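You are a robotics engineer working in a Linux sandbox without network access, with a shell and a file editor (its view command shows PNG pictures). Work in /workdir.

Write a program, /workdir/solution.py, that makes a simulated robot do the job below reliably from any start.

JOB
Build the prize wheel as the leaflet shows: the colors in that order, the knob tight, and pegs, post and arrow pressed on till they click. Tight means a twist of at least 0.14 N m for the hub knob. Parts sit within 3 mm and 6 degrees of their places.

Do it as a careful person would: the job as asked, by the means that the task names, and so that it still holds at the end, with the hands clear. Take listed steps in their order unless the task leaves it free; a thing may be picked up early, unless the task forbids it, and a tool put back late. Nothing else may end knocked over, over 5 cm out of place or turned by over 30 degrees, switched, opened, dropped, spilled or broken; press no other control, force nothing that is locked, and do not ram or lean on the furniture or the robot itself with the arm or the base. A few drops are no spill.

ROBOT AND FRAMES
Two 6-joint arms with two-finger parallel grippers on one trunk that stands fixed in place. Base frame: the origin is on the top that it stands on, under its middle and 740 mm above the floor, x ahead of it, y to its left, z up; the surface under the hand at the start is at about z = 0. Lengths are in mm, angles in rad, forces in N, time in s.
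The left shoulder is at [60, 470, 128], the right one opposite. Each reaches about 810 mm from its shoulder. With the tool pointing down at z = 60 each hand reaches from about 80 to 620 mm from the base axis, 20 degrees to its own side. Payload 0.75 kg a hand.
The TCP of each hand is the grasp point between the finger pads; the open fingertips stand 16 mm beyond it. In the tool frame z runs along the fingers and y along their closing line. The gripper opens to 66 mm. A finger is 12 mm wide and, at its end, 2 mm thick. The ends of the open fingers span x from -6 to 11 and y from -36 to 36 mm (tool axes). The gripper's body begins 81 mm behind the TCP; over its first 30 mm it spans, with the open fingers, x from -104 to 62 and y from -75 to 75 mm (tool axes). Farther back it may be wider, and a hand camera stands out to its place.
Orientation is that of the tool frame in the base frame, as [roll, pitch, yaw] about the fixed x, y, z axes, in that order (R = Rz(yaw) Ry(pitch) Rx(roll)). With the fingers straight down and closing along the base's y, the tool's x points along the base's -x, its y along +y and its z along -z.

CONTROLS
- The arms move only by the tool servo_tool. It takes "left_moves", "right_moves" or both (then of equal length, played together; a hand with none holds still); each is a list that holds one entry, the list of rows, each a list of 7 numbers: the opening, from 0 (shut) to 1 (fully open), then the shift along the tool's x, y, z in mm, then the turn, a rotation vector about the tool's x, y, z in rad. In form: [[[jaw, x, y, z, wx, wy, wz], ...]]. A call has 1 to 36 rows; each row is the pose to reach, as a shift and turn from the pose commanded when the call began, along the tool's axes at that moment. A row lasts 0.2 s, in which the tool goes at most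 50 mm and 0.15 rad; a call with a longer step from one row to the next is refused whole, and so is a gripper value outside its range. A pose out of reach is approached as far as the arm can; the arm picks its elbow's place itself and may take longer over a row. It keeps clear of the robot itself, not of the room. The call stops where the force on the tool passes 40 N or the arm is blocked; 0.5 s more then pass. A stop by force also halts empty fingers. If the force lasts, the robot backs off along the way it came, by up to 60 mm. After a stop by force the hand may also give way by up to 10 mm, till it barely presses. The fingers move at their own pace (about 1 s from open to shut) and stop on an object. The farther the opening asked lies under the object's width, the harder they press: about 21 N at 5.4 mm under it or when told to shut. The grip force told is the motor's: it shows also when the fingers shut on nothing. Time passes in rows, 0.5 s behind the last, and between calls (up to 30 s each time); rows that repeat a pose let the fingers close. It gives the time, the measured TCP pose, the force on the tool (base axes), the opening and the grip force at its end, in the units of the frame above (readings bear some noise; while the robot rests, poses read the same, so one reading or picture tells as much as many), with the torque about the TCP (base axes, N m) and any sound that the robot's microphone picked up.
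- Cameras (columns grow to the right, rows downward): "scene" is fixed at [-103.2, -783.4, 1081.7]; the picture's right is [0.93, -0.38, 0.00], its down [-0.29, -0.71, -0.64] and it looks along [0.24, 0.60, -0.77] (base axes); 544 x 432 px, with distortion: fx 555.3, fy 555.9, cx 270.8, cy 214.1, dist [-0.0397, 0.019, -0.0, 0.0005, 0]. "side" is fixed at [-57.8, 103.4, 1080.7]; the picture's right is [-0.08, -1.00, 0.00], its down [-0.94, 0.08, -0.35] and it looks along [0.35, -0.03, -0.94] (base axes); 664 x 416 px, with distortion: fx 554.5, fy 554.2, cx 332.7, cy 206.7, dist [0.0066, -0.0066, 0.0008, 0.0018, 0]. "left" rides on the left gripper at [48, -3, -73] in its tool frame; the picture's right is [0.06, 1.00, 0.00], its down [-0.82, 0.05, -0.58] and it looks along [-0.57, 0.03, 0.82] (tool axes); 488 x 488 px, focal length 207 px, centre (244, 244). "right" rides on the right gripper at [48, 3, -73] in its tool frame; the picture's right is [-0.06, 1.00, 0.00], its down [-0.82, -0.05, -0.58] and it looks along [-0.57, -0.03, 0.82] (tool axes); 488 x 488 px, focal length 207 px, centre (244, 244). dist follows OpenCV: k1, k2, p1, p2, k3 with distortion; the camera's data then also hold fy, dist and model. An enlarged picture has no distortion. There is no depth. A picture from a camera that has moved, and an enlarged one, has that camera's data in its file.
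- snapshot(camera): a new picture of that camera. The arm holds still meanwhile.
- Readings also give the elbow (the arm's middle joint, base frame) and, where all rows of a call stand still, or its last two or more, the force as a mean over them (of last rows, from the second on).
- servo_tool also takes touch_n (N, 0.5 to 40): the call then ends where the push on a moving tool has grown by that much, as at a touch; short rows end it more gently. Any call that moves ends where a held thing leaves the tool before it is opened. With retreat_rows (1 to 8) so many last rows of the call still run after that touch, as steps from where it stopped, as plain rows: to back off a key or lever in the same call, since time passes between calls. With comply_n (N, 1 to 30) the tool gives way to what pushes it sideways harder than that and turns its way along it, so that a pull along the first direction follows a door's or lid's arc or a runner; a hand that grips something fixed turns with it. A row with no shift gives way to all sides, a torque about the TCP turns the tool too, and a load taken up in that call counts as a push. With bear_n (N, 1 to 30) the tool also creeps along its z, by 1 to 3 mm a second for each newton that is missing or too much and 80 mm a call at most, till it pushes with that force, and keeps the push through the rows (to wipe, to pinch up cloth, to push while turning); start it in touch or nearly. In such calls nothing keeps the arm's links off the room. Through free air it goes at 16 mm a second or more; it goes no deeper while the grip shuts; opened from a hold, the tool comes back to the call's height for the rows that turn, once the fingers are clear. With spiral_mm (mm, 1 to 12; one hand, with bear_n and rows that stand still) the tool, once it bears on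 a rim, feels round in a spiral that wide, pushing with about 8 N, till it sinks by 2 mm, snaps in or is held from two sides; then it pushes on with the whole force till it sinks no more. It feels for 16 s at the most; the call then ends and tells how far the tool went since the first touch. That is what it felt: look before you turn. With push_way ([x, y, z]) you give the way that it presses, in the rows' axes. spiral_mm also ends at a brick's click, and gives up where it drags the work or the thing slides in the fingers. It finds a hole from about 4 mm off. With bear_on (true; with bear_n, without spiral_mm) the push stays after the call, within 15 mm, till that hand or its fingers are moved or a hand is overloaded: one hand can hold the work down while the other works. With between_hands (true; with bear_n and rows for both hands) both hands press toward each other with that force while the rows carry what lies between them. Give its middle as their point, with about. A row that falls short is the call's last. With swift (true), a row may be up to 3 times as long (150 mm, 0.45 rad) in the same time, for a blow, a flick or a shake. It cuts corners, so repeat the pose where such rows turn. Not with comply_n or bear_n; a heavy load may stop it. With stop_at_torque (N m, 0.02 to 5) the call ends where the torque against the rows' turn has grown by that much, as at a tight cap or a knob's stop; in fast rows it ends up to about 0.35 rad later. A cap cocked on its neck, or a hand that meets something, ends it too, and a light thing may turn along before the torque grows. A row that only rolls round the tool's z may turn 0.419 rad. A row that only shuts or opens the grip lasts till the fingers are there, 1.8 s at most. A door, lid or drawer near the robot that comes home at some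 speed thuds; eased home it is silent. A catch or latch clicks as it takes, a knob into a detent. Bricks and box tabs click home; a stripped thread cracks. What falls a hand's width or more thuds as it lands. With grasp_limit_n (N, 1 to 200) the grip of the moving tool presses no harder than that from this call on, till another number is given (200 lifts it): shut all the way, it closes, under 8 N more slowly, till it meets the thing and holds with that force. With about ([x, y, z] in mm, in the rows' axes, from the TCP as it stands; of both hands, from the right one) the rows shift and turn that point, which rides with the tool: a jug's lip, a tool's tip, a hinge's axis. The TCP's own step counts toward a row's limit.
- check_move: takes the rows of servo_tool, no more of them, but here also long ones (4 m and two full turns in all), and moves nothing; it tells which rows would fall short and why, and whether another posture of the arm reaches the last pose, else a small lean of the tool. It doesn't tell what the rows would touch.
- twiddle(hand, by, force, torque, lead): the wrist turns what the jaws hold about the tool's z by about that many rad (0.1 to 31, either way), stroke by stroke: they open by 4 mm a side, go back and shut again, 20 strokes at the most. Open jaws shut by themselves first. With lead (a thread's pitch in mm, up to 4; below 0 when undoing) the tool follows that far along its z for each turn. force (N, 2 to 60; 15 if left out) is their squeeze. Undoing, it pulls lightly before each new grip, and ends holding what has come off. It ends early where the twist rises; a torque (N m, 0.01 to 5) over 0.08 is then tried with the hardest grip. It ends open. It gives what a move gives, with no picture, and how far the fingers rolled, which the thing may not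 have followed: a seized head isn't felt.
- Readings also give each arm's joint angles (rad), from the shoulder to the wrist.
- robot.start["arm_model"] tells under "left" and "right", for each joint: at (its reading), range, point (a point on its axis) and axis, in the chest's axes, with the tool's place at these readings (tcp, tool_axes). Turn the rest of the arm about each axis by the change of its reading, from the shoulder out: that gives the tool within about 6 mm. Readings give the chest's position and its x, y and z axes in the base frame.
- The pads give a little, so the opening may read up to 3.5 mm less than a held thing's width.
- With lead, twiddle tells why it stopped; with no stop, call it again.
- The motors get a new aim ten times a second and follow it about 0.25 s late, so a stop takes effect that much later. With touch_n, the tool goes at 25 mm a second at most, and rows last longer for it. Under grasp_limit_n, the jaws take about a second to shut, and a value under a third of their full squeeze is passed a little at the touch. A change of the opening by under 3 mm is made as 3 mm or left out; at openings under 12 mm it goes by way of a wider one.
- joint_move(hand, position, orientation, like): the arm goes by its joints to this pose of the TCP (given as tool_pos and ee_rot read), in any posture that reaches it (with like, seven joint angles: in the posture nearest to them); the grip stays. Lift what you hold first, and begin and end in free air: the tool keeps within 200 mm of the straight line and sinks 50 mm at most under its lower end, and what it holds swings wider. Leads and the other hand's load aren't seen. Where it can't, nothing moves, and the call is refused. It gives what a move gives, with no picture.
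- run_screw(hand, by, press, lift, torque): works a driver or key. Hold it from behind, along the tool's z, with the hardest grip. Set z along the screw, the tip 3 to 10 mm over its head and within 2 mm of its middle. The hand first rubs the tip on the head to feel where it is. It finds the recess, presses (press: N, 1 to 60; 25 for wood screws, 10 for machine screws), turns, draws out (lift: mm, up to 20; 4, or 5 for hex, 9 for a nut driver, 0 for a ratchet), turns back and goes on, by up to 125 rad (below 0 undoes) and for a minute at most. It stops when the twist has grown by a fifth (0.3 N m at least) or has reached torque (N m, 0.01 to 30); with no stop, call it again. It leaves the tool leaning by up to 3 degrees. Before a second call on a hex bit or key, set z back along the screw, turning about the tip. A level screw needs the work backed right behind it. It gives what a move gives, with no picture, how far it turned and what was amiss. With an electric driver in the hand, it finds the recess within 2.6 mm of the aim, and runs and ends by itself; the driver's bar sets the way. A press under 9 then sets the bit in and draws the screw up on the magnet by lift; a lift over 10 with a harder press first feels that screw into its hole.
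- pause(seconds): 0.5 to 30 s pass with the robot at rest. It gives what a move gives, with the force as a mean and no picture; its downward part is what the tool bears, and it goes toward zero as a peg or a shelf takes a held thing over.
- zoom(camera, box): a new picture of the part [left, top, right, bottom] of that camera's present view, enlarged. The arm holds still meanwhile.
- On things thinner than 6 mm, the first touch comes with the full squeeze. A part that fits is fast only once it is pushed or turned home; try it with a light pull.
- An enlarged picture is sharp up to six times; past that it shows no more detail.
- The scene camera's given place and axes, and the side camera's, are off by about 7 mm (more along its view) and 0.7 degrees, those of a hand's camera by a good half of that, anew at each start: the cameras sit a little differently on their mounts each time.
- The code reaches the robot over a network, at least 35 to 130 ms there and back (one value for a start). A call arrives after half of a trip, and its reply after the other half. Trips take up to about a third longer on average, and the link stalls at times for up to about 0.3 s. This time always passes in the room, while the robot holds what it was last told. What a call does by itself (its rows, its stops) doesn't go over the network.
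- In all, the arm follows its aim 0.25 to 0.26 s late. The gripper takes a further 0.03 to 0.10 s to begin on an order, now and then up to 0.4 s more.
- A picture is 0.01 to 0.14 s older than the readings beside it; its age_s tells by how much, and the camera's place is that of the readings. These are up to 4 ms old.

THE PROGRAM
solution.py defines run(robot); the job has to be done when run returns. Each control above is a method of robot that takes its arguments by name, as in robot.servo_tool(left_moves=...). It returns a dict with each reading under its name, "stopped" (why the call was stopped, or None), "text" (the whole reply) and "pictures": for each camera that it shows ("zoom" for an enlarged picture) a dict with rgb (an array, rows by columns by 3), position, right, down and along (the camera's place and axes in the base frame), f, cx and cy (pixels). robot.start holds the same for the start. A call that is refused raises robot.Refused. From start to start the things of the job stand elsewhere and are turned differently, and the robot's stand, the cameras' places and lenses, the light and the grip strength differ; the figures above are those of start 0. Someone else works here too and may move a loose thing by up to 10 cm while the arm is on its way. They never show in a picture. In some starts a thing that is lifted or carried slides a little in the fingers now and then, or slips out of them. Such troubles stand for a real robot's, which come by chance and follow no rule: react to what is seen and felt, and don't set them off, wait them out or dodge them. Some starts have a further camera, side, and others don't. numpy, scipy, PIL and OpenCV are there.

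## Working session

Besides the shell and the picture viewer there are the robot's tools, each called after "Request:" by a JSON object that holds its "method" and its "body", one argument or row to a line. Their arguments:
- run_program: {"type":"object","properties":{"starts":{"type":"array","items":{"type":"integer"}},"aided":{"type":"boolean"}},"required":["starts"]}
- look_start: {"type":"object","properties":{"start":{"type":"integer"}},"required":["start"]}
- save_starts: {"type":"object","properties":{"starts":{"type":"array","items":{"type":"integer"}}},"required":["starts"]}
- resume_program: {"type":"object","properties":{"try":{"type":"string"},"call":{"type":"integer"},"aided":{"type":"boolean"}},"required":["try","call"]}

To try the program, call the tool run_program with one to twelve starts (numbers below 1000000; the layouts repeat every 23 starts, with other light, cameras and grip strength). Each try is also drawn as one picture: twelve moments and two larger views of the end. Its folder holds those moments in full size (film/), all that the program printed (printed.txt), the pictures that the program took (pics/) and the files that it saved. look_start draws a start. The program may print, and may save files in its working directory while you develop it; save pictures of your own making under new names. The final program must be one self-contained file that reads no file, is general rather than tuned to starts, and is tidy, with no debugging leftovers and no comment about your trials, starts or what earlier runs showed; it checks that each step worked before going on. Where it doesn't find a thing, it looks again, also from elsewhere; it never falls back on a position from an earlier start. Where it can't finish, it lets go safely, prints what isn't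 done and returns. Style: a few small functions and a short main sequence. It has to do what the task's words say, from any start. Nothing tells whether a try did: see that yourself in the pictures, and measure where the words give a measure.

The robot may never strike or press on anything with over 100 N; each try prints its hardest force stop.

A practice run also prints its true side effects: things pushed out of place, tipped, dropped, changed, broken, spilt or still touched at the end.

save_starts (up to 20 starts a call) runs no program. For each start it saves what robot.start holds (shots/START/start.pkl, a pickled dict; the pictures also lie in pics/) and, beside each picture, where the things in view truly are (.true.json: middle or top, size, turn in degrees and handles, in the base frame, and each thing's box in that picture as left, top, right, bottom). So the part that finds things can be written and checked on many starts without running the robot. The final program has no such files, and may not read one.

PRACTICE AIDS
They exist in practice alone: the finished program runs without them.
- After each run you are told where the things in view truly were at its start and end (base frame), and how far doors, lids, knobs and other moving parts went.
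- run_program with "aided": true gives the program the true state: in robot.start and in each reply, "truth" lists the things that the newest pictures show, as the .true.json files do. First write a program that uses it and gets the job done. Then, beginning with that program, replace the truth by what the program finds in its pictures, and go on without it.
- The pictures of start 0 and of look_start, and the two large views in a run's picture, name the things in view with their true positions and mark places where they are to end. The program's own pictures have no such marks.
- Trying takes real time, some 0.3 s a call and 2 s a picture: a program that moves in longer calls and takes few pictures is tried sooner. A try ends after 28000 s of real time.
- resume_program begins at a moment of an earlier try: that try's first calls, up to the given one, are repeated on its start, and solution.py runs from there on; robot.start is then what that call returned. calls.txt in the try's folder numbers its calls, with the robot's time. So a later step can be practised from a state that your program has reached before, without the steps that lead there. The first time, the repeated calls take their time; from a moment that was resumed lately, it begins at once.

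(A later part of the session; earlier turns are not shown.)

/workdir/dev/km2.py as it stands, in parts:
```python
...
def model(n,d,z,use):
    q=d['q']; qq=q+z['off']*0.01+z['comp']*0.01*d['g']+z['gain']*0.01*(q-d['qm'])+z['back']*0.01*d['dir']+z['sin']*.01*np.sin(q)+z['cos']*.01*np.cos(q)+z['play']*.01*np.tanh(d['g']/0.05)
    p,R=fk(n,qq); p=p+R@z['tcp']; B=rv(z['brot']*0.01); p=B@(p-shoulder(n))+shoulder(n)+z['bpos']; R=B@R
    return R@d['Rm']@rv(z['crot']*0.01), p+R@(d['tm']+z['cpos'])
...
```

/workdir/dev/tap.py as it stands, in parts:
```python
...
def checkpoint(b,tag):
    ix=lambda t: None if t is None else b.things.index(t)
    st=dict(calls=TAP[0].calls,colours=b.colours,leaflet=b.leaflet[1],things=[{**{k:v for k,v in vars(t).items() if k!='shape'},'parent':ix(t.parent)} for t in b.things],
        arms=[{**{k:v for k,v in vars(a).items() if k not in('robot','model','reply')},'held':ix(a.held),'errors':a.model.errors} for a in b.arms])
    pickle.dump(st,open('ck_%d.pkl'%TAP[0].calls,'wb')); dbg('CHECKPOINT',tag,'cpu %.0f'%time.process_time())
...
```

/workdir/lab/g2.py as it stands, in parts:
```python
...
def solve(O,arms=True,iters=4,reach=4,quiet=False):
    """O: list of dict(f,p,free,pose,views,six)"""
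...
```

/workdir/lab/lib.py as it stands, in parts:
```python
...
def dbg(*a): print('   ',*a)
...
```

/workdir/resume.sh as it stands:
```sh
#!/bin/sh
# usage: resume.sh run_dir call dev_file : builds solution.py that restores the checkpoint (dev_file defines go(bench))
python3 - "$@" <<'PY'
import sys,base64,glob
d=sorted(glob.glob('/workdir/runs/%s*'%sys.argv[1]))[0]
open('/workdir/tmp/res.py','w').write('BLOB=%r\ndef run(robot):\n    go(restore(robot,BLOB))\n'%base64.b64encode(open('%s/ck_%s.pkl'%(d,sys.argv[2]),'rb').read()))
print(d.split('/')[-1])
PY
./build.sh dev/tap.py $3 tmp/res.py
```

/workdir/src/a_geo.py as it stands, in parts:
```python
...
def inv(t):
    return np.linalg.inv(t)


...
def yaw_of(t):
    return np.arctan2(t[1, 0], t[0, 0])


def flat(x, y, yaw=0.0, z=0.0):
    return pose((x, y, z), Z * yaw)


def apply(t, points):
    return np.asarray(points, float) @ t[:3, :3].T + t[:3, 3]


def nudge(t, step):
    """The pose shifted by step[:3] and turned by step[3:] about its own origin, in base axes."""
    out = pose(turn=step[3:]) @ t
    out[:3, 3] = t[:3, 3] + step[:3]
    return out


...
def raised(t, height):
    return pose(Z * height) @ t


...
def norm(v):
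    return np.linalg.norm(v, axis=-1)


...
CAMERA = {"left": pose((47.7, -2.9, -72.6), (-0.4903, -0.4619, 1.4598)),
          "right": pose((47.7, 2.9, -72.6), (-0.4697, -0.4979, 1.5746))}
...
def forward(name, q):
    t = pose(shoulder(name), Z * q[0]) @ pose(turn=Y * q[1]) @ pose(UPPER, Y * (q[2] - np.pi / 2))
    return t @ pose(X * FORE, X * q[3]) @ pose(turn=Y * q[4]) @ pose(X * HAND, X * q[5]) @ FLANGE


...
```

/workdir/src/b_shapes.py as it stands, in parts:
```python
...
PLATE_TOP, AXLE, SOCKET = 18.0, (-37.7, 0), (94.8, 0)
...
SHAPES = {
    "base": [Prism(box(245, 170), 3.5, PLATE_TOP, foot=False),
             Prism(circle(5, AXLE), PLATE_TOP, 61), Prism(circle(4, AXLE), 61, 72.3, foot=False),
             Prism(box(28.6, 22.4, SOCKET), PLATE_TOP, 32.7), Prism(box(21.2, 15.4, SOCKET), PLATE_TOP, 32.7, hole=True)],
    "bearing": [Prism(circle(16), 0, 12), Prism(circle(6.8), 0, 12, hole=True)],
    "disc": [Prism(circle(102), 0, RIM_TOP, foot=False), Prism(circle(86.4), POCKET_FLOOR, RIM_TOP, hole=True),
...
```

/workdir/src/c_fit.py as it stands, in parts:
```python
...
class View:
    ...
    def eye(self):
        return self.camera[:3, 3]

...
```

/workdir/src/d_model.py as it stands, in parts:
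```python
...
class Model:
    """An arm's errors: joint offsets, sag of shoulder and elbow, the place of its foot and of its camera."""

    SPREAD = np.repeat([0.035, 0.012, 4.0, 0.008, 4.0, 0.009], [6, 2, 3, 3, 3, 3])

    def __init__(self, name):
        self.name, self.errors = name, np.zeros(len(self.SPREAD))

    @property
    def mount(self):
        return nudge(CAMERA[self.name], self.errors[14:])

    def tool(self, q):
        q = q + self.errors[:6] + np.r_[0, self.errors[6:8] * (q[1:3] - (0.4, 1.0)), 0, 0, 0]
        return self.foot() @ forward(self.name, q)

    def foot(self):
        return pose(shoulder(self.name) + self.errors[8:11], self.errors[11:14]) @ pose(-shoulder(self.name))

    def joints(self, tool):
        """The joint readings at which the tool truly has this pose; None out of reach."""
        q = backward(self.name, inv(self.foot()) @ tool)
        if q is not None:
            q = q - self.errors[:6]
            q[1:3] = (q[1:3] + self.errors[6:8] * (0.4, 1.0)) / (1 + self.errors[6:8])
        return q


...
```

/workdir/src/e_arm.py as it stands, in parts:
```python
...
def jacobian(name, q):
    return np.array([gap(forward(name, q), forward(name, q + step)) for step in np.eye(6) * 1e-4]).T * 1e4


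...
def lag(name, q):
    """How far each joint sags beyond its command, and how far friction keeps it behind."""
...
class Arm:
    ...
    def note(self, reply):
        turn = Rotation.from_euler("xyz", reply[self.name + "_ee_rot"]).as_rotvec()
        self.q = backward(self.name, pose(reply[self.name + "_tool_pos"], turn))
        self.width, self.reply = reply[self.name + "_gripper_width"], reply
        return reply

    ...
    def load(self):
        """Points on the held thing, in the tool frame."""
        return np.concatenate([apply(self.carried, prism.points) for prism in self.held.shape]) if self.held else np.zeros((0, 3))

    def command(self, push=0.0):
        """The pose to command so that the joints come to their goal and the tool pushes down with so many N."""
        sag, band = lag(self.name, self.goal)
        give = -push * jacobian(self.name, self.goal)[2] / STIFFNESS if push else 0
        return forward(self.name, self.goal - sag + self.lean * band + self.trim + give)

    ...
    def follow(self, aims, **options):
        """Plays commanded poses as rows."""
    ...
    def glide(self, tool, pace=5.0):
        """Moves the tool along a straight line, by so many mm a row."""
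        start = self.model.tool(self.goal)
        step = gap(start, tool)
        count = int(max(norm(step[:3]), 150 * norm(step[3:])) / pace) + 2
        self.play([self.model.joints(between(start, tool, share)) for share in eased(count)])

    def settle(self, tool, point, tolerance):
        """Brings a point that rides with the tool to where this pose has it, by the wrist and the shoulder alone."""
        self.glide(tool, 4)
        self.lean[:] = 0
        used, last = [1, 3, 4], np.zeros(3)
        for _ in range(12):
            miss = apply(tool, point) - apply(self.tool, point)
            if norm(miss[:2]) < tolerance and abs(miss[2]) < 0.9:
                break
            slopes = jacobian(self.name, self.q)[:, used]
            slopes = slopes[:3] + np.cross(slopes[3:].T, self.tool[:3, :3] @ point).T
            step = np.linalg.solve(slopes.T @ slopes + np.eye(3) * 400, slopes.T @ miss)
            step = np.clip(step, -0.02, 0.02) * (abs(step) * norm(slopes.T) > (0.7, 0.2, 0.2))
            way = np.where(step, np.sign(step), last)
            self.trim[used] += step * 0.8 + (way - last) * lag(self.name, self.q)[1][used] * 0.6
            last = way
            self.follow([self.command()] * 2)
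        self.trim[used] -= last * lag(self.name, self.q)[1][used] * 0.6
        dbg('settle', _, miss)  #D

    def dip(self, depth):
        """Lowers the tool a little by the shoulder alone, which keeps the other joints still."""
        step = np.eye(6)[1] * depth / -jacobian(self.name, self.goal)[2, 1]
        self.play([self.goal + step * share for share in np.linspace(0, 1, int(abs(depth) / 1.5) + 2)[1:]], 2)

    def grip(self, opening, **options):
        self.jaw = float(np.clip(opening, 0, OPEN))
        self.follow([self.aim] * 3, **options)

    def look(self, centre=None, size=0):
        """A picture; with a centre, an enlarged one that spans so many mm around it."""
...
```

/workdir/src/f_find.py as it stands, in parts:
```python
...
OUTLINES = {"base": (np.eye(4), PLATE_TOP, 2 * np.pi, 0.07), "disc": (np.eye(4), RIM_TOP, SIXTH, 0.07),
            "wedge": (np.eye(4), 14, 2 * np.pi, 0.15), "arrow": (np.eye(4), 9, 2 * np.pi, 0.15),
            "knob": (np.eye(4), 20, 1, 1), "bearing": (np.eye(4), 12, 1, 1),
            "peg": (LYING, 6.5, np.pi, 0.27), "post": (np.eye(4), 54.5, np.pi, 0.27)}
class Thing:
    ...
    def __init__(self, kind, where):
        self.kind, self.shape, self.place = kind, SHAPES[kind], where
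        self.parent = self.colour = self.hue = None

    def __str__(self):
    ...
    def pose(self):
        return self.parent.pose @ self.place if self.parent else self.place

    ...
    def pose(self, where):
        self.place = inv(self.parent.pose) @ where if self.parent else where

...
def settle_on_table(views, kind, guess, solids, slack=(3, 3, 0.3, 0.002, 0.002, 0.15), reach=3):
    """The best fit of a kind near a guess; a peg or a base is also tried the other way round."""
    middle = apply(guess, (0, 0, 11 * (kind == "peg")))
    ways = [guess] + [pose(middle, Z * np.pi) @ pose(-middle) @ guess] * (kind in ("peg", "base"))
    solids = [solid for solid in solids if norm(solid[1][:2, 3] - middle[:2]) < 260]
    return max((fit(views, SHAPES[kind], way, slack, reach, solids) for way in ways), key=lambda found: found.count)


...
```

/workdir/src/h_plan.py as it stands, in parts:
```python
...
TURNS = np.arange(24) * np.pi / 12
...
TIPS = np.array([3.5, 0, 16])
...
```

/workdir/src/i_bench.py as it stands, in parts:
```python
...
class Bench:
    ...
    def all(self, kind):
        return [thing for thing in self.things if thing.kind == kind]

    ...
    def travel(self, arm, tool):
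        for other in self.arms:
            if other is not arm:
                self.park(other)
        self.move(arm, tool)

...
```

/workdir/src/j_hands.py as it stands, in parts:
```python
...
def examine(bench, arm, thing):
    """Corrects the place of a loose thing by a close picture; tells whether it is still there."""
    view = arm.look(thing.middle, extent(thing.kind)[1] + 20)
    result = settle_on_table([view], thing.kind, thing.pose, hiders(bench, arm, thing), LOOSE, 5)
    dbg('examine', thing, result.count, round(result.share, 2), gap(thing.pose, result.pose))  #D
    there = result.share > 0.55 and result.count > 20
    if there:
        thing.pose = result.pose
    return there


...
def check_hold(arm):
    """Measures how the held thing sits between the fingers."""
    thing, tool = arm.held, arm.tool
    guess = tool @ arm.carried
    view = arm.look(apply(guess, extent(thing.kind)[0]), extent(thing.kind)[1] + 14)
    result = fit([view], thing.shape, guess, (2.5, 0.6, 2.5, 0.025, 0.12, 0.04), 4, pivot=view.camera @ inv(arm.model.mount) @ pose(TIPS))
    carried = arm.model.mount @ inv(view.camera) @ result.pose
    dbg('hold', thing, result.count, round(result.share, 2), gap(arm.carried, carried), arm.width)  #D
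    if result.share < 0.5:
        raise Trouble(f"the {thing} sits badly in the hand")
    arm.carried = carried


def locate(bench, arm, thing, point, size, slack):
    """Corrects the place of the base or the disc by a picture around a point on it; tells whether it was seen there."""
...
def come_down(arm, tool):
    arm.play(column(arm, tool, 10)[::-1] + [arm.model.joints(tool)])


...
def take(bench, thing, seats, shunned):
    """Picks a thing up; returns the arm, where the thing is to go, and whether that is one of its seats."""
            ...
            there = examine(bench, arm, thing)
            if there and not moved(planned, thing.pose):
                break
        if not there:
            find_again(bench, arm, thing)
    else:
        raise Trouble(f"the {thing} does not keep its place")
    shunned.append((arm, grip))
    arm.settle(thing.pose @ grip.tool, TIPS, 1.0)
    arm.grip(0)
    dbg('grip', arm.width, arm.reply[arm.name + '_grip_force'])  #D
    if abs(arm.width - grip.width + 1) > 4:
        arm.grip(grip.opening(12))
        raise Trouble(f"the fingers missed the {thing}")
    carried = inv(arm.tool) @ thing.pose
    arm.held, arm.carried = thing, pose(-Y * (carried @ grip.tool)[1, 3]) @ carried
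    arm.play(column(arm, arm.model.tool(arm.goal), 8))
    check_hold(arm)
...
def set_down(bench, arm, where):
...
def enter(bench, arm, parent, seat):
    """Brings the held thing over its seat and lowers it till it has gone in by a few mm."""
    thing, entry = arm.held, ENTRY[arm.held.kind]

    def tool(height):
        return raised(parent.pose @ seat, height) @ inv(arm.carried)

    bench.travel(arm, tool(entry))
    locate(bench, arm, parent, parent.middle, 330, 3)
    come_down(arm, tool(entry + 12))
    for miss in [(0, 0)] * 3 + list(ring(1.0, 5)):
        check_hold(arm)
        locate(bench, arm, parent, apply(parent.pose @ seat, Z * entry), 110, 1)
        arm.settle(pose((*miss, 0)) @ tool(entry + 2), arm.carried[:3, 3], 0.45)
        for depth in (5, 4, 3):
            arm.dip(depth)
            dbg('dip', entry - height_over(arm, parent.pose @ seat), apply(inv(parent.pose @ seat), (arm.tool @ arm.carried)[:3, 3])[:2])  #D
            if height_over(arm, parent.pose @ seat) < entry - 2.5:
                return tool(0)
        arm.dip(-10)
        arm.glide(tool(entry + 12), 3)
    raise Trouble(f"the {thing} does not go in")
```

```bash
cd /workdir && cat dev/tap.py dev/e13.py dev/e14.py lab/lib.py lab/show.py lab/trace.py lab/c2.py lab/c3.py lab/p1.py; ls runs; ls runs/014_start0
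```

```text
# ======== DEV HARNESS (not part of the final program)
import pickle, time, sys, base64, traceback
np.set_printoptions(precision=2, suppress=True, linewidth=200)
TAP=[None]
def dbg(*a):
    with open('dbg.txt','a') as f: print('%4d'%(TAP[0].calls if TAP[0] else 0),*[round(float(x),2) if isinstance(x,(float,np.floating)) else x for x in a],file=f)
class Tap:
    def __init__(s, robot, calls=0):
        s.robot, s.start, s.Refused, s.calls = robot, robot.start, robot.Refused, calls; TAP[0]=s
        s.f=open('log.pks','wb'); pickle.dump((calls,'start',{},robot.start),s.f)
    def __getattr__(s, k):
        if k.startswith('__'): raise AttributeError(k)
        def f(**a):
            s.calls+=1; r = getattr(s.robot, k)(**a); pickle.dump((s.calls,k,a,r if k in('zoom','snapshot') else {**r,'pictures':{}}),s.f); s.f.flush()
            extra=[l for l in r['text'].split('\n') if not l.startswith(('left','right','chest','clock','taken clock'))] if k not in('zoom','snapshot') else []
            if extra: dbg('TEXT',k,' / '.join(extra)[:300])
            return r
        return f
_fit=fit
def fit(views,shape,guess,slack,reach,others=(),pivot=None):
    r=_fit(views,shape,guess,slack,reach,others,pivot)
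    if len(views)==1 and views[0].focal>208 and TAP[0]:
        kind=lambda sh:next((k for k in SHAPES if SHAPES[k] is sh),None); v=views[0]
        with open('fits.pks','ab') as f: pickle.dump(dict(call=TAP[0].calls,kind=kind(shape),guess=guess,slack=slack,reach=reach,others=[(kind(s),w) for s,w in others],pivot=pivot,pose=r.pose,camera=v.camera,free=np.packbits(v.free),width=v.width),f)
    return r
def checkpoint(b,tag):
    ix=lambda t: None if t is None else b.things.index(t)
    st=dict(calls=TAP[0].calls,colours=b.colours,leaflet=b.leaflet[1],things=[{**{k:v for k,v in vars(t).items() if k!='shape'},'parent':ix(t.parent)} for t in b.things],
        arms=[{**{k:v for k,v in vars(a).items() if k not in('robot','model','reply')},'held':ix(a.held),'errors':a.model.errors} for a in b.arms])
    pickle.dump(st,open('ck_%d.pkl'%TAP[0].calls,'wb')); dbg('CHECKPOINT',tag,'cpu %.0f'%time.process_time())
def restore(robot,blob):
    st=pickle.loads(base64.b64decode(blob)); robot=Tap(robot,st['calls']); b=Bench.__new__(Bench)
    b.colours,b.leaflet,b.views=st['colours'],(leaflet_steps(424),st['leaflet']),[]
    b.things=[Thing(t['kind'],t['place']) for t in st['things']]; b.arms=[]
    for t,d in zip(b.things,st['things']): vars(t).update(d); t.parent=None if d['parent'] is None else b.things[d['parent']]
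    for d in st['arms']:
        a=Arm.__new__(Arm); vars(a).update(d); a.robot=robot; a.model=Model(a.name); a.model.errors=d['errors']; a.held=None if d['held'] is None else b.things[d['held']]; a.reply=robot.start; b.arms.append(a)
    return b
def run(robot):
    bench=Bench(Tap(robot))
    get_to_know(bench); checkpoint(bench,'known')
    base=bench.all('base')[0]
    for kind,seats in (('bearing',[flat(*AXLE,a,18) for a in TURNS]),('disc',[flat(*AXLE,a,30) for a in TURNS[::4]])):
        t=bench.all(kind)[0]
        while True:
            arm,target,final=take(bench,t,[base.pose@s for s in seats],[])
            if final: break
            set_down(bench,arm,target)
        seat=inv(base.pose)@target
        tool=enter(bench,arm,base,seat)
        arm.glide(raised(tool,-2),3); dbg('seated',height_over(arm,base.pose@seat),arm.reply[arm.name+'_force'])
        let_go(arm,8); t.parent=base; t.place=seat; arm.look(); checkpoint(bench,kind)
def go(bench):
    for arm in bench.arms:
        room=bench.room(); spots,spare=room.free_spots(40); s=shoulder(arm.name)[:2]; base=bench.all('base')[0]
        near_,far_=(spots[np.argmin(abs(norm(spots-s)-r)+0.3*abs(spots[:,1]))] for r in (330,520))
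        for p,z,yaw,tilt,jaw in ((near_,0,0,0,39),(near_,0,0,0,0),(far_,0,0,0,39),(far_,0,2.5,0,39),(near_,0,0,0.5,20),(near_,0,0,-0.5,20),(apply(base.pose,(20,-40,0))[:2],18,0,0,20)):
            h=np.arctan2(*(p-s)[::-1]); T=flat(*p,h+yaw,z+8+4.8*abs(np.sin(tilt)))@DOWN@pose(turn=Y*tilt)@pose(-TIPS)
            if room.approach_cost(arm,T,jaw,20)==np.inf: dbg('skip',p,yaw,tilt); continue
            arm.jaw=jaw; bench.travel(arm,T); come_down(arm,T); H=[]
            for d in (6,5,4):
                arm.dip(d); H.append(apply(arm.tool,finger_points(arm.width))[:,2].min()-z)
            dbg(arm.name,p,z,yaw,tilt,jaw,np.array(H),arm.reply[arm.name+'_force'][2])
            arm.dip(-12)
"""offline helpers: loads src as one namespace"""
import sys, glob, pickle, os
sys.path.insert(0,'/workdir')
for _f in sorted(glob.glob('/workdir/src/*.py')):
    exec(compile(open(_f).read(),_f,'exec'),globals())
from mont import montage
np.set_printoptions(precision=3, suppress=True, linewidth=200)
def draw(view, items, scale=2, crop=None, col=(0,0,255)):
    im=cv2.resize(np.ascontiguousarray(view.rgb[...,::-1]),None,fx=scale,fy=scale,interpolation=cv2.INTER_CUBIC)
    P=[]
    for shape,where,*o in items:
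        p,_=visible_edges(view,shape,where,*o)
        if not len(p): continue
        px=view.pixel(apply(where,p))*scale; P.append(px)
        for u in px: cv2.circle(im,tuple(np.int32((u-0.5)*16)),14,col,-1,cv2.LINE_AA,4)
    if crop and P:
        P=np.concatenate(P); c=(P.min(0)+P.max(0))/2; h=(P.max(0)-P.min(0)).max()/2+crop
        im=cv2.getRectSubPix(im,(int(2*h),int(2*h)),tuple(c))
    return im
def runlog(run):
    return pickle.load(open(glob.glob('/workdir/runs/%s*/log.pkl'%run)[0],'rb'))
def views_of(log):
    out=[]; last=log[0][2]
    for k,(m,a,r) in enumerate(log):
        if m in('snapshot','zoom'):
            n=a['camera']; v=View(r['pictures']['zoom' if m=='zoom' else n],n,last[n+'_gripper_width']); v.call=k; v.zoom=m=='zoom'; v.truth=r.get('truth')
            out.append(v)
        elif 'left_tool_pos' in r: last=r
    return out
def bgr(v): return np.ascontiguousarray(v.rgb[...,::-1])
def dbg(*a): print('   ',*a)
def stream(path):
    with open(path,'rb') as f:
        while True:
            try: yield pickle.load(f)
            except EOFError: return
def rundir(run): return sorted(glob.glob('/workdir/runs/%s*'%run))[0]
def newlog(run): return {c:(m,a,r) for c,m,a,r in stream(rundir(run)+'/log.pks')}
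def pic(r): return r['pictures'].get('zoom') or list(r['pictures'].values())[0]
def fitviews(run,calls=None,kind=None):
    log=newlog(run)
    for d in stream(rundir(run)+'/fits.pks'):
        if (calls is None or d['call'] in calls) and kind in (None,d['kind']) and log[d['call']][0] in('zoom','snapshot'):
            m,a,r=log[d['call']]; v=View(pic(r),a['camera'],d['width']); v.camera=d['camera']; v.free=np.unpackbits(d['free'])[:v.free.size].reshape(v.free.shape)
            d['others']=[(SHAPES[k],w) for k,w in d['others'] if k]; yield v,d
def ck(run,call=None):
    fs=sorted(glob.glob(rundir(run)+'/ck_*.pkl'),key=lambda f:int(f.split('_')[-1][:-4]))
    return pickle.load(open(fs[0] if call is None else rundir(run)+'/ck_%d.pkl'%call,'rb'))
def models_of(run):
    M={}
    for a in ck(run)['arms']: M[a['name']]=Model(a['name']); M[a['name']].errors=a['errors']
    return M
def qread(n,r): return backward(n,pose(r[n+'_tool_pos'],Rotation.from_euler('xyz',r[n+'_ee_rot']).as_rotvec()))
"""show.py run call call ... : pictures with the fitted edges"""
from lib import *
run=sys.argv[1]; calls=[int(c) for c in sys.argv[2:] if c.isdigit()]; log=newlog(run); F={}
if os.path.exists(rundir(run)+'/fits.pks'):
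    for v,d in fitviews(run,calls): F.setdefault(d['call'],[]).append((v,d))
ims=[]
for c in calls:
    if c in F and '-n' not in sys.argv:
        v=F[c][0][0]; im=draw(v,[(SHAPES[d['kind']],d['pose'],d['others']) for _,d in F[c]],1.0 if len(calls)>4 else 1.5); m=cv2.resize(v.free,im.shape[1::-1])==0; im[m]=im[m]*0.7+np.array([60,0,0])
    else: im=np.ascontiguousarray(pic(log[c][2])['rgb'][...,::-1])
    cv2.putText(im,str(c),(4,16),0,0.6,(0,255,255),2); ims.append(im)
n=len(ims); montage(ims,'/workdir/tmp/a.png',min(n,3) if n!=4 else 2,488 if n>4 or n==3 else 600)
from lib import *
run,n,a,b=sys.argv[1],sys.argv[2],int(sys.argv[3]),int(sys.argv[4]); log=newlog(run); M=models_of(sys.argv[5] if len(sys.argv)>5 else run)
for c in range(a,b+1):
    m,_,r=log[c]
    if n+'_force' in r: print(c,m,apply(M[n].tool(qread(n,r)),TIPS).round(1),r[n+'_force'],r[n+'_gripper_width'],r[n+'_moment'])
from lib import *
import time
class FB(Bench):
    def __init__(s,run):
        s.log=log=newlog(run); s.arms=[]; s.pics=[]
        for n in SIDE:
            a=Arm.__new__(Arm); a.name,a.model,a.held=n,Model(n),None; s.arms.append(a)
        s.things,s.views,s.colours=[],[],None; s.leaflet=leaflet_steps(700), flat(500, 0) @ LEANING
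        end=ck(run)['calls']; s.pics=[(c,a['camera'],pic(r)) for c,(m,a,r) in log.items() if m=='snapshot' and c<=end]
    def view(s,arm,*a):
        if s.pics and s.pics[0][1]==arm.name:
            c,n,p=s.pics.pop(0); v=View(p,n,66); v.place(arm.model); v.call=c; return v
def report(b):
    for a in b.arms: print((a.model.errors/Model.SPREAD).round(1))
if __name__=='__main__':
  for run in sys.argv[1:]:
    b=FB(run); t=time.time(); b.views=survey(b,SURVEY); print(calibrate(b),time.time()-t); report(b)
    if run=='014_start5': print(apply(b.arms[1].model.tool(qread('right',b.log[78][2])),TIPS))
from c2 import *
run=sys.argv[1]; b=FB(run); M=models_of(run); base=ck(run)['things'][0]['place']
V=[b.view(a) for a in b.arms for _ in range(7)]+[b.view(a) for a in b.arms for _ in range(6)]; V=[v for v in V if v]
t=time.time(); F=rough_base(V); print(time.time()-t); ims=[]
for v,f in F:
    s=Sighting(v,0,f); m=norm(s.miss(M[v.arm],base)); off=gap(f.pose,v.camera@inv(M[v.arm].tool(v.q)@M[v.arm].mount)@base)
    print(v.call,v.arm,f.count,'%.2f %.0f'%(f.share,m),off)
    if m>8: ims.append(draw(v,[(SHAPES['base'],f.pose)],1))
montage(ims[:6],'/workdir/tmp/a.png',3,488)
from lib import *
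import json,time
class FA:
    def __init__(s,n): s.name=n; s.model=Model(n); s.width=66; s.load=np.zeros((0,3))
arms=[FA(n) for n in SIDE]
ANG=dict(yellow=30,purple=90,orange=150,green=-150,red=-90,blue=-30)
def scene(s):
    T={}
    for f in glob.glob(f'/workdir/shots/{s}/pics/*.true.json'):
        j=json.load(open(f))
        for t in [v for v in j.values() if isinstance(v,list)][0]: T[t['name'],tuple(t['centre'])]=t
    out=[]
    for (k,c),t in T.items():
        a=np.radians(t['yaw']); kind=[x for x in SHAPES if x in k.split()][0]
        w=flat(*c[:2],a-np.pi/2*(kind=='wedge'))
        if kind=='peg': w=w@LYING
        if kind=='arrow': w=w@pose((-22.6,0,0))
        th=Thing(kind,w); th.colour=k.split()[0] if kind=='wedge' else None; out.append(th)
    return out
if __name__=='__main__':
  for s in map(int,sys.argv[1:]):
    th=scene(s); get=lambda k:[t for t in th if t.kind==k]; base=get('base')[0]; disc=get('disc')[0]
    for k,w in (('post',flat(170,400,0.3)),('arrow',flat(250,470,1))):
        if not get(k): th.append(Thing(k,w))
    leaf=(leaflet_steps(424),flat(540,0)@LEANING); print('start',s); free=list(range(6))
    for k in ('bearing','disc','knob','wedge','peg','post','arrow'):
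        for t in get(k):
            t0=time.time(); par=disc if k in('wedge','peg') else base
            seats={'bearing':[flat(*AXLE,a,18) for a in TURNS],'disc':[flat(*AXLE,a,30) for a in TURNS[::4]],'knob':[flat(*AXLE,a,61) for a in TURNS],
              'wedge':[flat(0,0,np.radians(ANG.get(t.colour,0)))@pose((85.3,0,7.5),Y*0.1)@pose(-X*25.5)],'peg':[flat(*ring(94,6)[j],a,12) for j in free for a in TURNS],
              'post':[flat(*SOCKET,a,18) for a in (0,np.pi)],'arrow':[flat(*SOCKET,np.pi,72.5)]}[k]
            room=Room(FIXTURES+[leaf]+[o.solid for o in th if o is not t])
            for tr in range(3):
                try: arm,grip,w,fin=plan(room,arms,t,[par.pose@x for x in seats])
                except Trouble as e: print('   !!',e,t.pose[:2,3]); w=par.pose@seats[0]; break
                t.pose=w
                if fin: break
            t.pose=w
            if k=='disc': t.pose=base.pose@seats[0]
            if k=='wedge': t.pose=w@pose(turn=-Y*.1)@pose(-Z*2.5)
            if k=='peg': free.remove(int(np.argmin(norm(ring(94,6)-(inv(disc.pose)@w)[:2,3]))))
            if time.time()-t0>4: print('      t',round(time.time()-t0))
002_start0
003_start0
004_start0
004_start4
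005_start0
006_start0
007_start4
008_start4
009_start1
010_start0
010_start2
010_start3
010_start5
010_start6
010_start7
011_start0
012_start0
013_start0
014_start0
014_start5
015_start0
016_start5
calls.txt
ck_125.pkl
ck_157.pkl
ck_93.pkl
dbg.txt
film
film.png
fits.pks
log.pks
pics
printed.txt
solution.py
```

```bash
cd /workdir && cat runs/014_start0/dbg.txt | cut -c1-260; cat runs/014_start0/printed.txt | head -40; cat runs/014_start5/dbg.txt | cut -c1-260
```

```text
  55 refine l0:1 l0:2 l0:20 l0:24 l0:11 r0:2 r0:36 r0:15 r0:24 r0:33 l0:2 l0:2 l0:15 l0:1 l0:1 r0:14 r0:29 r0:1
  55 refine l1:12 l1:1 l0:3 l5:2 l0:1 l1:10 l2:2 l0:2 l2:2 l3:1 l5:1 l0:3 l2:2 l0:3 l1:10 r3:10 r4:3 r7:2 r5:14 r5:2 r0:10 r2:5 r5:0 r7:2 r0:1 r5:1 r0:12 r2:3 r4:2 r6:3 r7:1 l0:2 l2:1 l3:1 l5:2 l0:2 l3:1 l5:1 l0:2 l1:4 l0:4 l5:1 l0:2 l2:1 l4:0 l5:3 l6:2 l0:2 l
  55 refine l1:3 l1:1 l0:2 l5:1 l0:1 l1:1 l2:2 l0:2 l2:1 l3:0 l5:1 l0:3 l2:1 l0:2 l1:1 r3:1 r4:1 r7:1 r5:2 r7:2 r5:2 r0:1 r2:1 r3:0 r4:1 r5:1 r7:1 r0:4 r3:2 r5:0 r0:1 r2:1 r2:1 r4:1 r6:0 r7:1 l0:1 l2:2 l3:1 l5:1 l0:2 l3:1 l5:1 l0:1 l1:2 l0:2 l5:0 l0:2 l2:1 l4:
  55 missing ['arrow']
  93 base(331,52)0.00 disc(387,356)0.84 yellow wedge(290,-288)1.00 green wedge(137,-74)0.99 orange wedge(485,-110)0.99 purple wedge(443,-287)0.97 red wedge(144,-270)0.97 blue wedge(377,-171)0.96 knob(123,288)0.97 bearing(59,116)0.91 peg(129,104)0.96 peg(528,90
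  93 CHECKPOINT known cpu 102
  93 plan bearing left 100 0.1 0.0
  96 examine bearing 212 0.88 [ 0.58  0.03  0.64 -0.   -0.   -0.06]
  99 examine bearing 250 0.9 [ 0.32 -0.22  0.22 -0.   -0.    0.11]
 103 settle 3 [0.56 0.08 0.74]
 104 grip 31.2 20.9
 106 hold bearing 187 0.84 [-1.09 -0.03  0.79  0.01  0.04  0.  ] 31.2
 108 locate base 163 0.99 [ 0.1  -0.06 -0.29  0.    0.    0.  ] [ 0.14 -0.09 -0.29]
 110 hold bearing 186 0.84 [ 0.09 -0.01 -0.38 -0.   -0.   -0.03] 31.2
 111 locate base 90 0.95 [ 0.38 -0.32 -0.08  0.    0.    0.  ] [ 0.41 -0.33 -0.07]
 120 settle 8 [-0.27 -0.19 -0.81]
 121 dip 3.41 [ 0.12 -0.05]
 122 seated 1.33 [1.9, -2.2, 14.8]
 125 CHECKPOINT bearing cpu 103
 125 plan disc left 110 0.0 0.0
 127 examine disc 387 0.65 [ 0.45  0.53 -0.33  0.   -0.   -0.01]
 130 examine disc 269 0.6 [ 0.53 -0.17 -0.06  0.    0.    0.01]
 131 settle 0 [-0.52 -0.54  0.17]
 132 grip 29.7 20.7
 134 hold disc 225 0.56 [-0.25 -0.02  0.31  0.01 -0.    0.  ] 29.7
 136 locate base 0 0.0 [ 0.  0.  0.  0. -0. -0.] [ 0. -0.  0.]
 138 hold disc 217 0.54 [ 0.16  0.25 -0.01  0.01 -0.    0.  ] 29.7
 139 locate base 0 0.0 [ 0.  0.  0.  0. -0. -0.] [0. 0. 0.]
 152 settle 11 [ 0.04  0.19 -1.76]
 153 dip 4.16 [0.17 0.03]
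 154 seated 0.29 [-0.6, -0.9, 8.2]
 157 CHECKPOINT disc cpu 104
  57 refine l0:3 l0:16 l0:21 r0:2 r0:2 r0:9 l0:19 l0:39 l0:10 l0:2 r0:1 r0:3 r0:1 r0:2 r0:2 r0:4
  57 refine l1:4 l1:10 l1:4 l1:2 l0:9 l1:3 l6:3 l1:2 l1:1 r0:2 r4:2 r5:1 r7:1 r0:2 r2:0 r4:1 r6:1 r0:3 r1:6 r0:3 r0:2 r2:1 r3:0 r4:1 r5:1 r6:2 r7:1 l0:2 l4:1 l0:17 l1:3 l0:5 l1:13 l0:9 l0:7 l2:2 l6:2 r0:3 r1:5 r4:2 r0:2 r6:2 r0:3 r2:1 r4:1 r0:4 r1:11 r0:2 r2:1
  57 refine l1:1 l1:7 l1:1 l1:2 l0:2 l1:3 l6:1 l1:1 l1:1 r0:1 r2:1 r4:1 r5:1 r7:1 r0:2 r2:1 r4:1 r5:1 r6:0 r0:3 r1:5 r0:2 r6:1 r0:2 r2:1 r3:0 r4:1 r5:0 r6:1 r7:1 l0:3 l3:1 l4:1 l6:1 l0:6 l1:2 l0:4 l1:7 l0:4 l0:5 l2:2 l6:1 r0:3 r1:3 r4:2 r0:2 r6:1 r0:2 r2:1 r4:
  57 base(317,-62)0.00 disc(379,235)0.77 blue wedge(88,-263)0.99 orange wedge(263,-260)0.95 red wedge(258,-433)0.90 purple wedge(357,-375)0.89 yellow wedge(168,-200)0.86 green wedge(352,-250)0.77 arrow(188,244)0.91 knob(78,340)0.79 bearing(172,-65)0.82 peg(157
  57 CHECKPOINT known cpu 95
  57 plan bearing right 25 0.0 0.0
  60 examine bearing 150 0.6 [ 0.97  0.53 -1.44  0.   -0.   -0.02]
  63 examine bearing 155 0.55 [-0.22  0.08 -0.44 -0.    0.   -0.06]
  65 found again bearing [173.46 -64.93   0.  ] [173.5  -64.5    5.99] 0.84
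  65 plan bearing right 25 0.0 0.0
  67 examine bearing 139 0.55 [-0.36 -0.1  -1.09  0.    0.   -0.32]
  67 plan bearing right 30 0.0 0.0
  69 examine bearing 161 0.64 [ 0.16 -0.24 -0.69  0.   -0.    0.17]
  72 examine bearing 162 0.57 [-0.28 -0.02  0.34 -0.    0.   -0.02]
  81 TEXT servo_tool stops so far: 1, the hardest at 44 N / stopped in row 2 (right hand): the force on the tool passed its limit at 44 N (the readings are from after the stop); the commanded pose is now the measured one
  82 TEXT joint_move stops so far: 1, the hardest at 44 N
```

View /workdir/runs/014_start0/film.png

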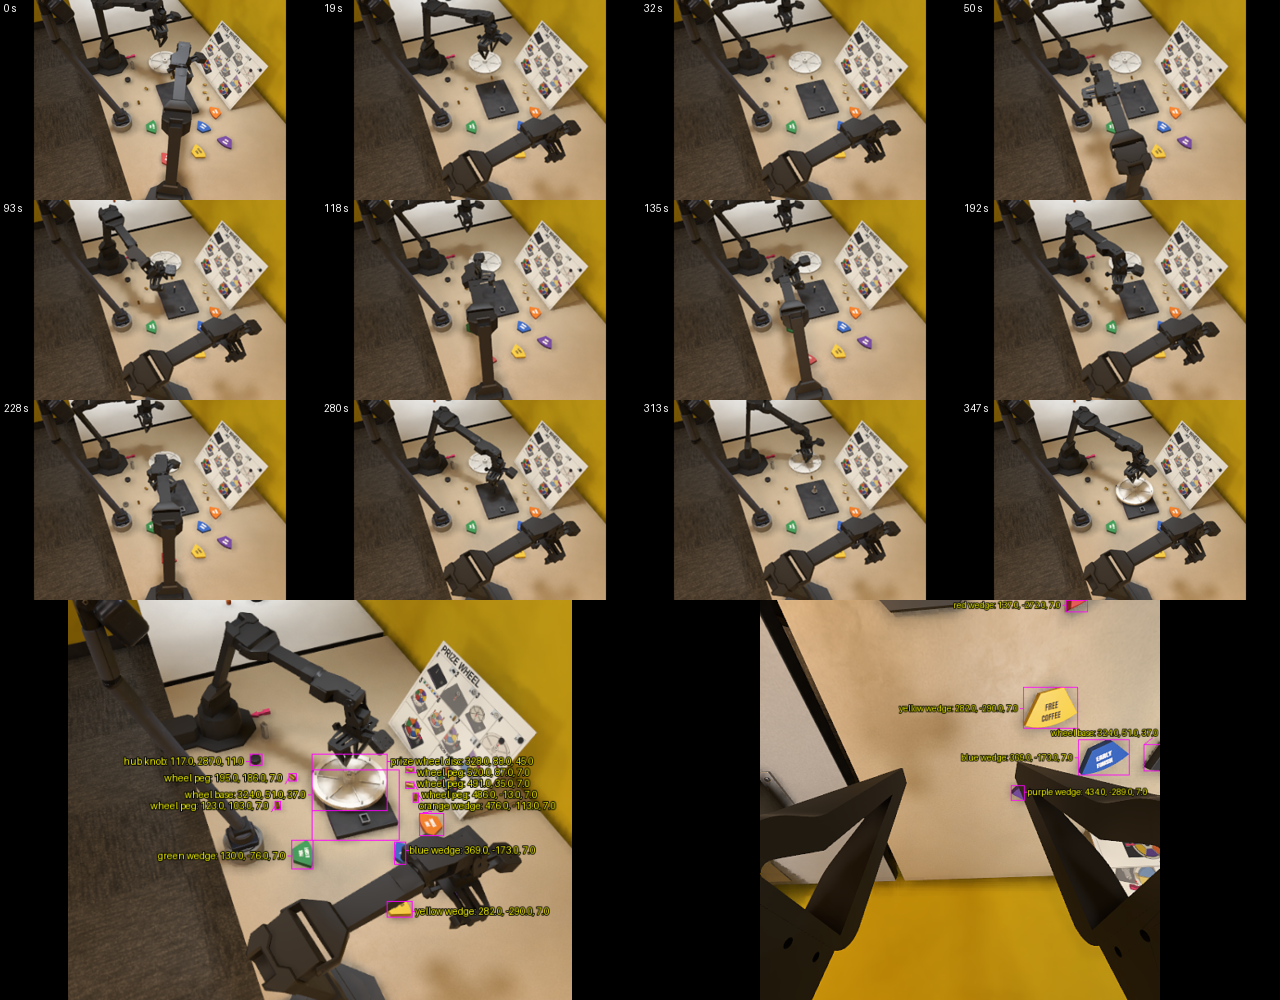

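```bash
cd /workdir && cat runs/015_start0/dbg.txt | cut -c1-200; cat runs/016_start5/dbg.txt | cut -c1-200; cat runs/014_start0/printed.txt; sed -n 100,160p runs/014_start0/calls.txt | cut -c1-120 | head -20
```

```text
  99 left [165 150] 0 0 0 39 [1.34 1.38 1.38] 19.8
 105 left [165 150] 0 0 0 0 [1.6  1.6  1.58] 19.7
 111 left [195 -15] 0 0 0 39 [1.9  1.88 1.86] 12.4
 118 left [195 -15] 0 2.5 0 39 [1.72 1.77 1.82] 14.4
 125 left [165 150] 0 0 0.5 20 [2.24 2.16 2.18] 19.1
 126 skip [165 150] 0 -0.5
 131 left [290.14  36.63] 18 0 0 20 [1.77 1.77 1.76] 12.2
 132 skip [  60 -135] 0 0
 132 skip [  60 -135] 0 0
 138 right [195  30] 0 0 0 39 [1.48 1.46 1.46] 13.3
 145 right [195  30] 0 2.5 0 39 [1.42 1.42 1.42] 15.3
 146 skip [  60 -135] 0 0.5
 146 skip [  60 -135] 0 -0.5
 152 right [290.14  36.63] 18 0 0 20 [1.61 1.64 1.64] 17.7
  57 skip [ 60 135] 0 0
  57 skip [ 60 135] 0 0
  57 skip [105 -45] 0 0
  57 skip [105 -45] 2.5 0
  57 skip [ 60 135] 0 0.5
  57 skip [ 60 135] 0 -0.5
  57 skip [279.   -84.27] 0 0
  57 skip [  60 -135] 0 0
  57 skip [  60 -135] 0 0
  57 skip [90 45] 0 0
  57 skip [90 45] 2.5 0
  57 skip [  60 -135] 0 0.5
  57 skip [  60 -135] 0 -0.5
  63 right [279.   -84.27] 18 0 0 20 [3.24 3.27 3.28] 17.9
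100 263.5 s servo_tool
101 264.4 s servo_tool
102 265.4 s servo_tool
103 266.4 s servo_tool
104 267.8 s servo_tool
105 271.7 s servo_tool
106 271.8 s zoom
107 275.4 s servo_tool
108 275.4 s zoom
109 277.5 s servo_tool
110 277.6 s zoom
111 277.7 s zoom
112 279.5 s servo_tool
113 280.5 s servo_tool
114 281.5 s servo_tool
115 282.4 s servo_tool
116 283.4 s servo_tool
117 284.4 s servo_tool
118 285.4 s servo_tool
119 286.3 s servo_tool
```

```bash
cd /workdir && ls tmp; ls runs/00*/ | head -60; python3 - <<'E'
import json,glob
j=json.load(open(glob.glob('/workdir/shots/0/pics/*side.true.json')[0]))
print(json.dumps(j)[:1800])
E
```

```text
a.png
b.png
c.png
cal_009_start1.pkl
cal_010_start3.pkl
cal_010_start5.pkl
cal_010_start7.pkl
g.pkl
opt.py
res.py
runs/002_start0/:
calls.txt
film
film.png
pics
printed.txt
solution.py

runs/003_start0/:
calls.txt
film
film.png
log.pkl
pics
printed.txt
solution.py

runs/004_start0/:
calls.txt
cams.pkl
film
film.png
init.pkl
log.pkl
pics
printed.txt
solution.py

runs/004_start4/:
calls.txt
cams.pkl
film
film.png
init.pkl
log.pkl
pics
printed.txt
solution.py

runs/005_start0/:
calls.txt
film
film.png
pics
printed.txt
solution.py
steps.pkl

runs/006_start0/:
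calls.txt
film
film.png
log.pkl
pics
printed.txt
solution.py

runs/007_start4/:
calls.txt
film
{"time_s": 0.0, "things": [{"name": "wheel base", "centre": [324.0, 51.0, 37.0], "size": [245.0, 170.0, 73.0], "yaw": -95.0, "tilt": 0, "foot_top_z": [0.0, 73.0], "box": [280, 167, 402, 248]}, {"name": "thrust bearing", "centre": [53.0, 115.0, 6.0], "size": [32.0, 32.0, 12.0], "yaw": -16.0, "tilt": 0, "foot_top_z": [0.0, 12.0], "box": [311, 334, 328, 352]}, {"name": "prize wheel disc", "centre": [381.0, 354.0, 15.0], "size": [204.0, 204.0, 30.0], "yaw": -94.0, "tilt": 0, "foot_top_z": [0.0, 30.0], "box": [148, 158, 244, 241]}, {"name": "red wedge", "centre": [137.0, -272.0, 7.0], "size": [81.0, 51.0, 14.0], "yaw": 130.0, "tilt": 0, "foot_top_z": [0.0, 14.0], "box": [493, 264, 529, 300]}, {"name": "blue wedge", "centre": [369.0, -173.0, 7.0], "size": [81.0, 51.0, 14.0], "yaw": 117.0, "tilt": 0, "foot_top_z": [0.0, 14.0], "box": [425, 165, 460, 194]}, {"name": "yellow wedge", "centre": [282.0, -290.0, 7.0], "size": [81.0, 51.0, 14.0], "yaw": 101.0, "tilt": 0, "foot_top_z": [0.0, 14.0], "box": [486, 200, 524, 229]}, {"name": "purple wedge", "centre": [434.0, -289.0, 7.0], "size": [81.0, 51.0, 14.0], "yaw": -62.0, "tilt": 0, "foot_top_z": [0.0, 14.0]}, {"name": "orange wedge", "centre": [476.0, -113.0, 7.0], "size": [81.0, 51.0, 14.0], "yaw": -95.0, "tilt": 0, "foot_top_z": [0.0, 14.0]}, {"name": "green wedge", "centre": [130.0, -76.0, 7.0], "size": [81.0, 51.0, 14.0], "yaw": 77.0, "tilt": 0, "foot_top_z": [0.0, 14.0], "box": [394, 281, 436, 310]}, {"name": "wheel peg", "centre": [195.0, 186.0, 7.0], "size": [13.0, 13.0, 22.0], "yaw": 112.0, "tilt": 90, "foot_top_z": [0.0, 13.0], "box": [274, 268, 286, 279]}, {"name": "wheel peg", "centre": [123.0, 103.0, 7.0], "size": [13.0, 13.0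, 22.0], "yaw": 83.0, "tilt": 90, "foot_top_z": [0.0, 13.0], "box": [317, 303, 329, 310]}, {"na
```

```bash
cd /workdir && python3 - <<'E'
import re
def sub(path, old, new):
    s=open(path).read(); assert s.count(old)==1,(path,old,s.count(old)); open(path,'w').write(s.replace(old,new))
sub('src/d_model.py','''    """An arm's errors: joint offsets, sag of shoulder and elbow, the place of its foot and of its camera."""
''','''    """An arm's errors: joint offsets, sag of shoulder and elbow, the place of its foot and camera, its fingers' length."""
''')
sub('src/d_model.py','''        self.name, self.errors = name, np.zeros(len(self.SPREAD))
''','''        self.name, self.errors, self.longer = name, np.zeros(len(self.SPREAD)), 0.0
''')
sub('src/d_model.py','''        return nudge(CAMERA[self.name], self.errors[14:])''','''        return pose(-Z * self.longer) @ nudge(CAMERA[self.name], self.errors[14:])''')
sub('src/d_model.py','''        return self.foot() @ forward(self.name, q)''','''        return self.foot() @ forward(self.name, q) @ pose(Z * self.longer)''')
sub('src/d_model.py','''inv(self.foot()) @ tool)''','''inv(self.foot()) @ tool @ pose(-Z * self.longer))''')
s=open('src/e_arm.py').read()
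a=s.index('    def settle('); b=s.index('    def dip(')
s=s[:a]+'''    def steps_to(self, tool, point):
        """The steps of shoulder and wrist that bring a point on the tool to where this pose has it, and how each moves it."""
        slopes = jacobian(self.name, self.q)[:, [1, 3, 4]]
        slopes = slopes[:3] + np.cross(slopes[3:].T, self.tool[:3, :3] @ point).T
        steps = np.linalg.solve(slopes.T @ slopes + np.eye(3) * 200, slopes.T @ (apply(tool, point) - apply(self.tool, point)))
        return steps, (slopes * steps).T

    def hover(self, tool, point, tolerance):
        """Stops a few mm over a pose and trims the wrist, so that a dip leads a point on the tool to its place there."""
        self.glide(raised(tool, 3.5), 4)
        self.lean[:] = 0
        band, last, sunk = lag(self.name, self.q)[1][3:5] * 0.6, np.zeros(2), False
        for _ in range(10):
            steps, moves = self.steps_to(tool, point)
            depth = -moves[0, 2]
            if depth < 0.5 or (depth > 7 and not sunk):
                self.dip(min(depth - 3.5, 8))
                self.lean[:], sunk = 0, depth > 7 or sunk
            elif norm(moves[1] + moves[2]) < tolerance:
                break
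            else:
                step = np.clip(steps[1:], -0.02, 0.02) * (norm(moves[1:]) > 0.2)
                way = np.where(step, np.sign(step), last)
                self.trim[3:5] += step * 0.8 + (way - last) * band
                last = way
                self.follow([self.command()] * 2)
        self.trim[3:5] -= last * band
        dbg('hover', _, depth, moves[1] + moves[2])  #D

    def sink(self, tool, point):
        """Dips from a hover to its pose."""
        for least in (0, 1):
            depth = (apply(self.tool, point) - apply(tool, point))[2]
            if depth > least:
                self.dip(min(depth, 7))
        dbg('sink', apply(self.tool, point) - apply(tool, point))  #D

'''+s[b:]
open('src/e_arm.py','w').write(s)
sub('src/f_find.py','''        self.kind, self.shape, self.place = kind, SHAPES[kind], where
''','''        self.kind, self.shape, self.place = kind, SHAPES[kind], where
        self.rest = OUTLINES[kind][0] if kind in OUTLINES else np.eye(4)
''')
sub('src/f_find.py','''    @property
    def solid(self):''','''    @property
    def levelled(self):
        """Its pose, set truly on the table."""
        where = self.pose @ inv(self.rest)
        return flat(*where[:2, 3], yaw_of(where)) @ self.rest

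    @property
    def solid(self):''')
sub('src/j_hands.py','''settle_on_table([view], thing.kind, thing.pose, hiders''','''settle_on_table([view], thing.kind, thing.levelled, hiders''')
sub('src/j_hands.py','''result.share > 0.55 and result.count > 20''','''result.share > 0.45 and result.count > 20''')
sub('src/j_hands.py','''    if result.share < 0.5:
        raise''','''    if result.share < 0.35:
        raise''')
sub('src/j_hands.py','''    arm.settle(thing.pose @ grip.tool, TIPS, 1.0)
''','''    arm.hover(thing.pose @ grip.tool, TIPS, 0.8)
    arm.sink(thing.pose @ grip.tool, TIPS)
''')
sub('src/j_hands.py','''arm.settle(pose((*miss, 0)) @ tool(entry + 2), arm.carried[:3, 3], 0.45)''','''arm.hover(pose((*miss, 0)) @ tool(entry), arm.carried[:3, 3], 0.45)''')
sub('dev/tap.py',''''errors':a.model.errors}''',''''errors':a.model.errors,'longer':a.model.longer}''')
sub('dev/tap.py','''a.model.errors=d['errors'];''','''a.model.errors=d['errors']; a.model.longer=d.get('longer',1.5);''')
sub('lab/lib.py','''M[a['name']].errors=a['errors']''','''M[a['name']].errors=a['errors']; M[a['name']].longer=a.get('longer',1.5)''')
E
cat > dev/e15.py <<'E'
def fetch(bench,t,parent,seats):
    while True:
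        arm,target,final=take(bench,t,[parent.pose@s for s in seats],[])
        if final: return arm,inv(parent.pose)@target
        set_down(bench,arm,target)
def go(bench):
    base=bench.all('base')[0]; t=bench.all('knob')[0]
    arm,seat=fetch(bench,t,base,[flat(*AXLE,a,61) for a in TURNS])
    tool=lambda h: raised(base.pose@seat,h)@inv(arm.carried)
    bench.travel(arm,tool(12)); locate(bench,arm,base,base.middle,330,3)
    come_down(arm,tool(26)); check_hold(arm); locate(bench,arm,base,apply(base.pose@seat,Z*8),110,1)
    arm.hover(tool(12),arm.carried[:3,3],0.45); checkpoint(bench,'hover')
    for d in (4,3,3,3):
        arm.dip(d); dbg('dip',apply(inv(base.pose@seat),(arm.tool@arm.carried)[:3,3]),arm.reply[arm.name+'_force'])
    check_hold(arm); checkpoint(bench,'touch')
    r=arm.note(arm.robot.twiddle(hand=arm.name,by=25,force=15,torque=0.2,lead=1.5))
    dbg('twiddle',apply(inv(base.pose@seat),(arm.tool@arm.carried)[:3,3]),arm.reply[arm.name+'_force'],arm.width,r['text'][-900:])
    arm.look(apply(base.pose@seat,Z*8),110); checkpoint(bench,'twiddled')
E
./resume.sh 014_start0 157 dev/e15.py
```

```text
014_start0
```

Request:
{"method": "resume_program", "body": {
  "try": "014_start0",
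  "call": 157,
  "aided": true
}}

```text
start 0: the program crashed; ended at 384 s after 24 calls; force stops 0; side effects: none; picture: runs/017_start0/film.png
truly, at the start (base frame, mm): wheel base middle [324.0, 51.0, 37.0], turned -95.0 degrees; thrust bearing middle [53.0, 115.0, 6.0], turned -16.0 degrees; prize wheel disc middle [381.0, 354.0, 15.0], turned -94.0 degrees; red wedge middle [137.0, -272.0, 7.0], turned 130.0 degrees; blue wedge middle [369.0, -173.0, 7.0], turned 117.0 degrees; yellow wedge middle [282.0, -290.0, 7.0], turned 101.0 degrees; purple wedge middle [434.0, -289.0, 7.0], turned -62.0 degrees; orange wedge middle [476.0, -113.0, 7.0], turned -95.0 degrees; green wedge middle [130.0, -76.0, 7.0], turned 77.0 degrees; wheel peg middle [195.0, 186.0, 7.0], turned 112.0 degrees; wheel peg middle [123.0, 103.0, 7.0], turned 83.0 degrees; wheel peg middle [486.0, -13.0, 7.0], turned 56.0 degrees; wheel peg middle [366.0, 213.0, 7.0], turned 80.0 degrees; wheel peg middle [520.0, 87.0, 7.0], turned -51.0 degrees; wheel peg middle [491.0, 35.0, 7.0], turned 142.0 degrees; hub knob middle [117.0, 287.0, 11.0], turned -166.0 degrees
truly, at the end (base frame, mm): wheel base middle [324.0, 51.0, 37.0], turned -95.0 degrees; thrust bearing middle [328.0, 88.0, 24.0], turned -7.0 degrees; prize wheel disc middle [328.0, 88.0, 45.0], turned -152.0 degrees; red wedge middle [137.0, -272.0, 7.0], turned 130.0 degrees; blue wedge middle [369.0, -173.0, 7.0], turned 117.0 degrees; yellow wedge middle [282.0, -290.0, 7.0], turned 101.0 degrees; purple wedge middle [434.0, -289.0, 7.0], turned -62.0 degrees; orange wedge middle [476.0, -113.0, 7.0], turned -95.0 degrees; green wedge middle [130.0, -76.0, 7.0], turned 77.0 degrees; wheel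 peg middle [195.0, 186.0, 7.0], turned 112.0 degrees; wheel peg middle [123.0, 103.0, 7.0], turned 83.0 degrees; wheel peg middle [486.0, -13.0, 7.0], turned 56.0 degrees; wheel peg middle [366.0, 213.0, 7.0], turned 80.0 degrees; wheel peg middle [520.0, 87.0, 7.0], turned -51.0 degrees; wheel peg middle [491.0, 35.0, 7.0], turned 142.0 degrees; hub knob middle [117.0, 287.0, 11.0], turned -166.0 degrees
Traceback (most recent call last):
  File "solution.py", line 1391, in run
    go(restore(robot,BLOB))
    ~~^^^^^^^^^^^^^^^^^^^^^
  File "solution.py", line 1378, in go
    arm,seat=fetch(bench,t,base,[flat(*AXLE,a,61) for a in TURNS])
             ~~~~~^^^^^^^^^^^^^^^^^^^^^^^^^^^^^^^^^^^^^^^^^^^^^^^^
  File "solution.py", line 1373, in fetch
    arm,target,final=take(bench,t,[parent.pose@s for s in seats],[])
                     ~~~~^^^^^^^^^^^^^^^^^^^^^^^^^^^^^^^^^^^^^^^^^^^
  File "solution.py", line 1269, in take
    raise Trouble(f"the {thing} does not keep its place")
<run_path>.Trouble: the knob does not keep its place
```

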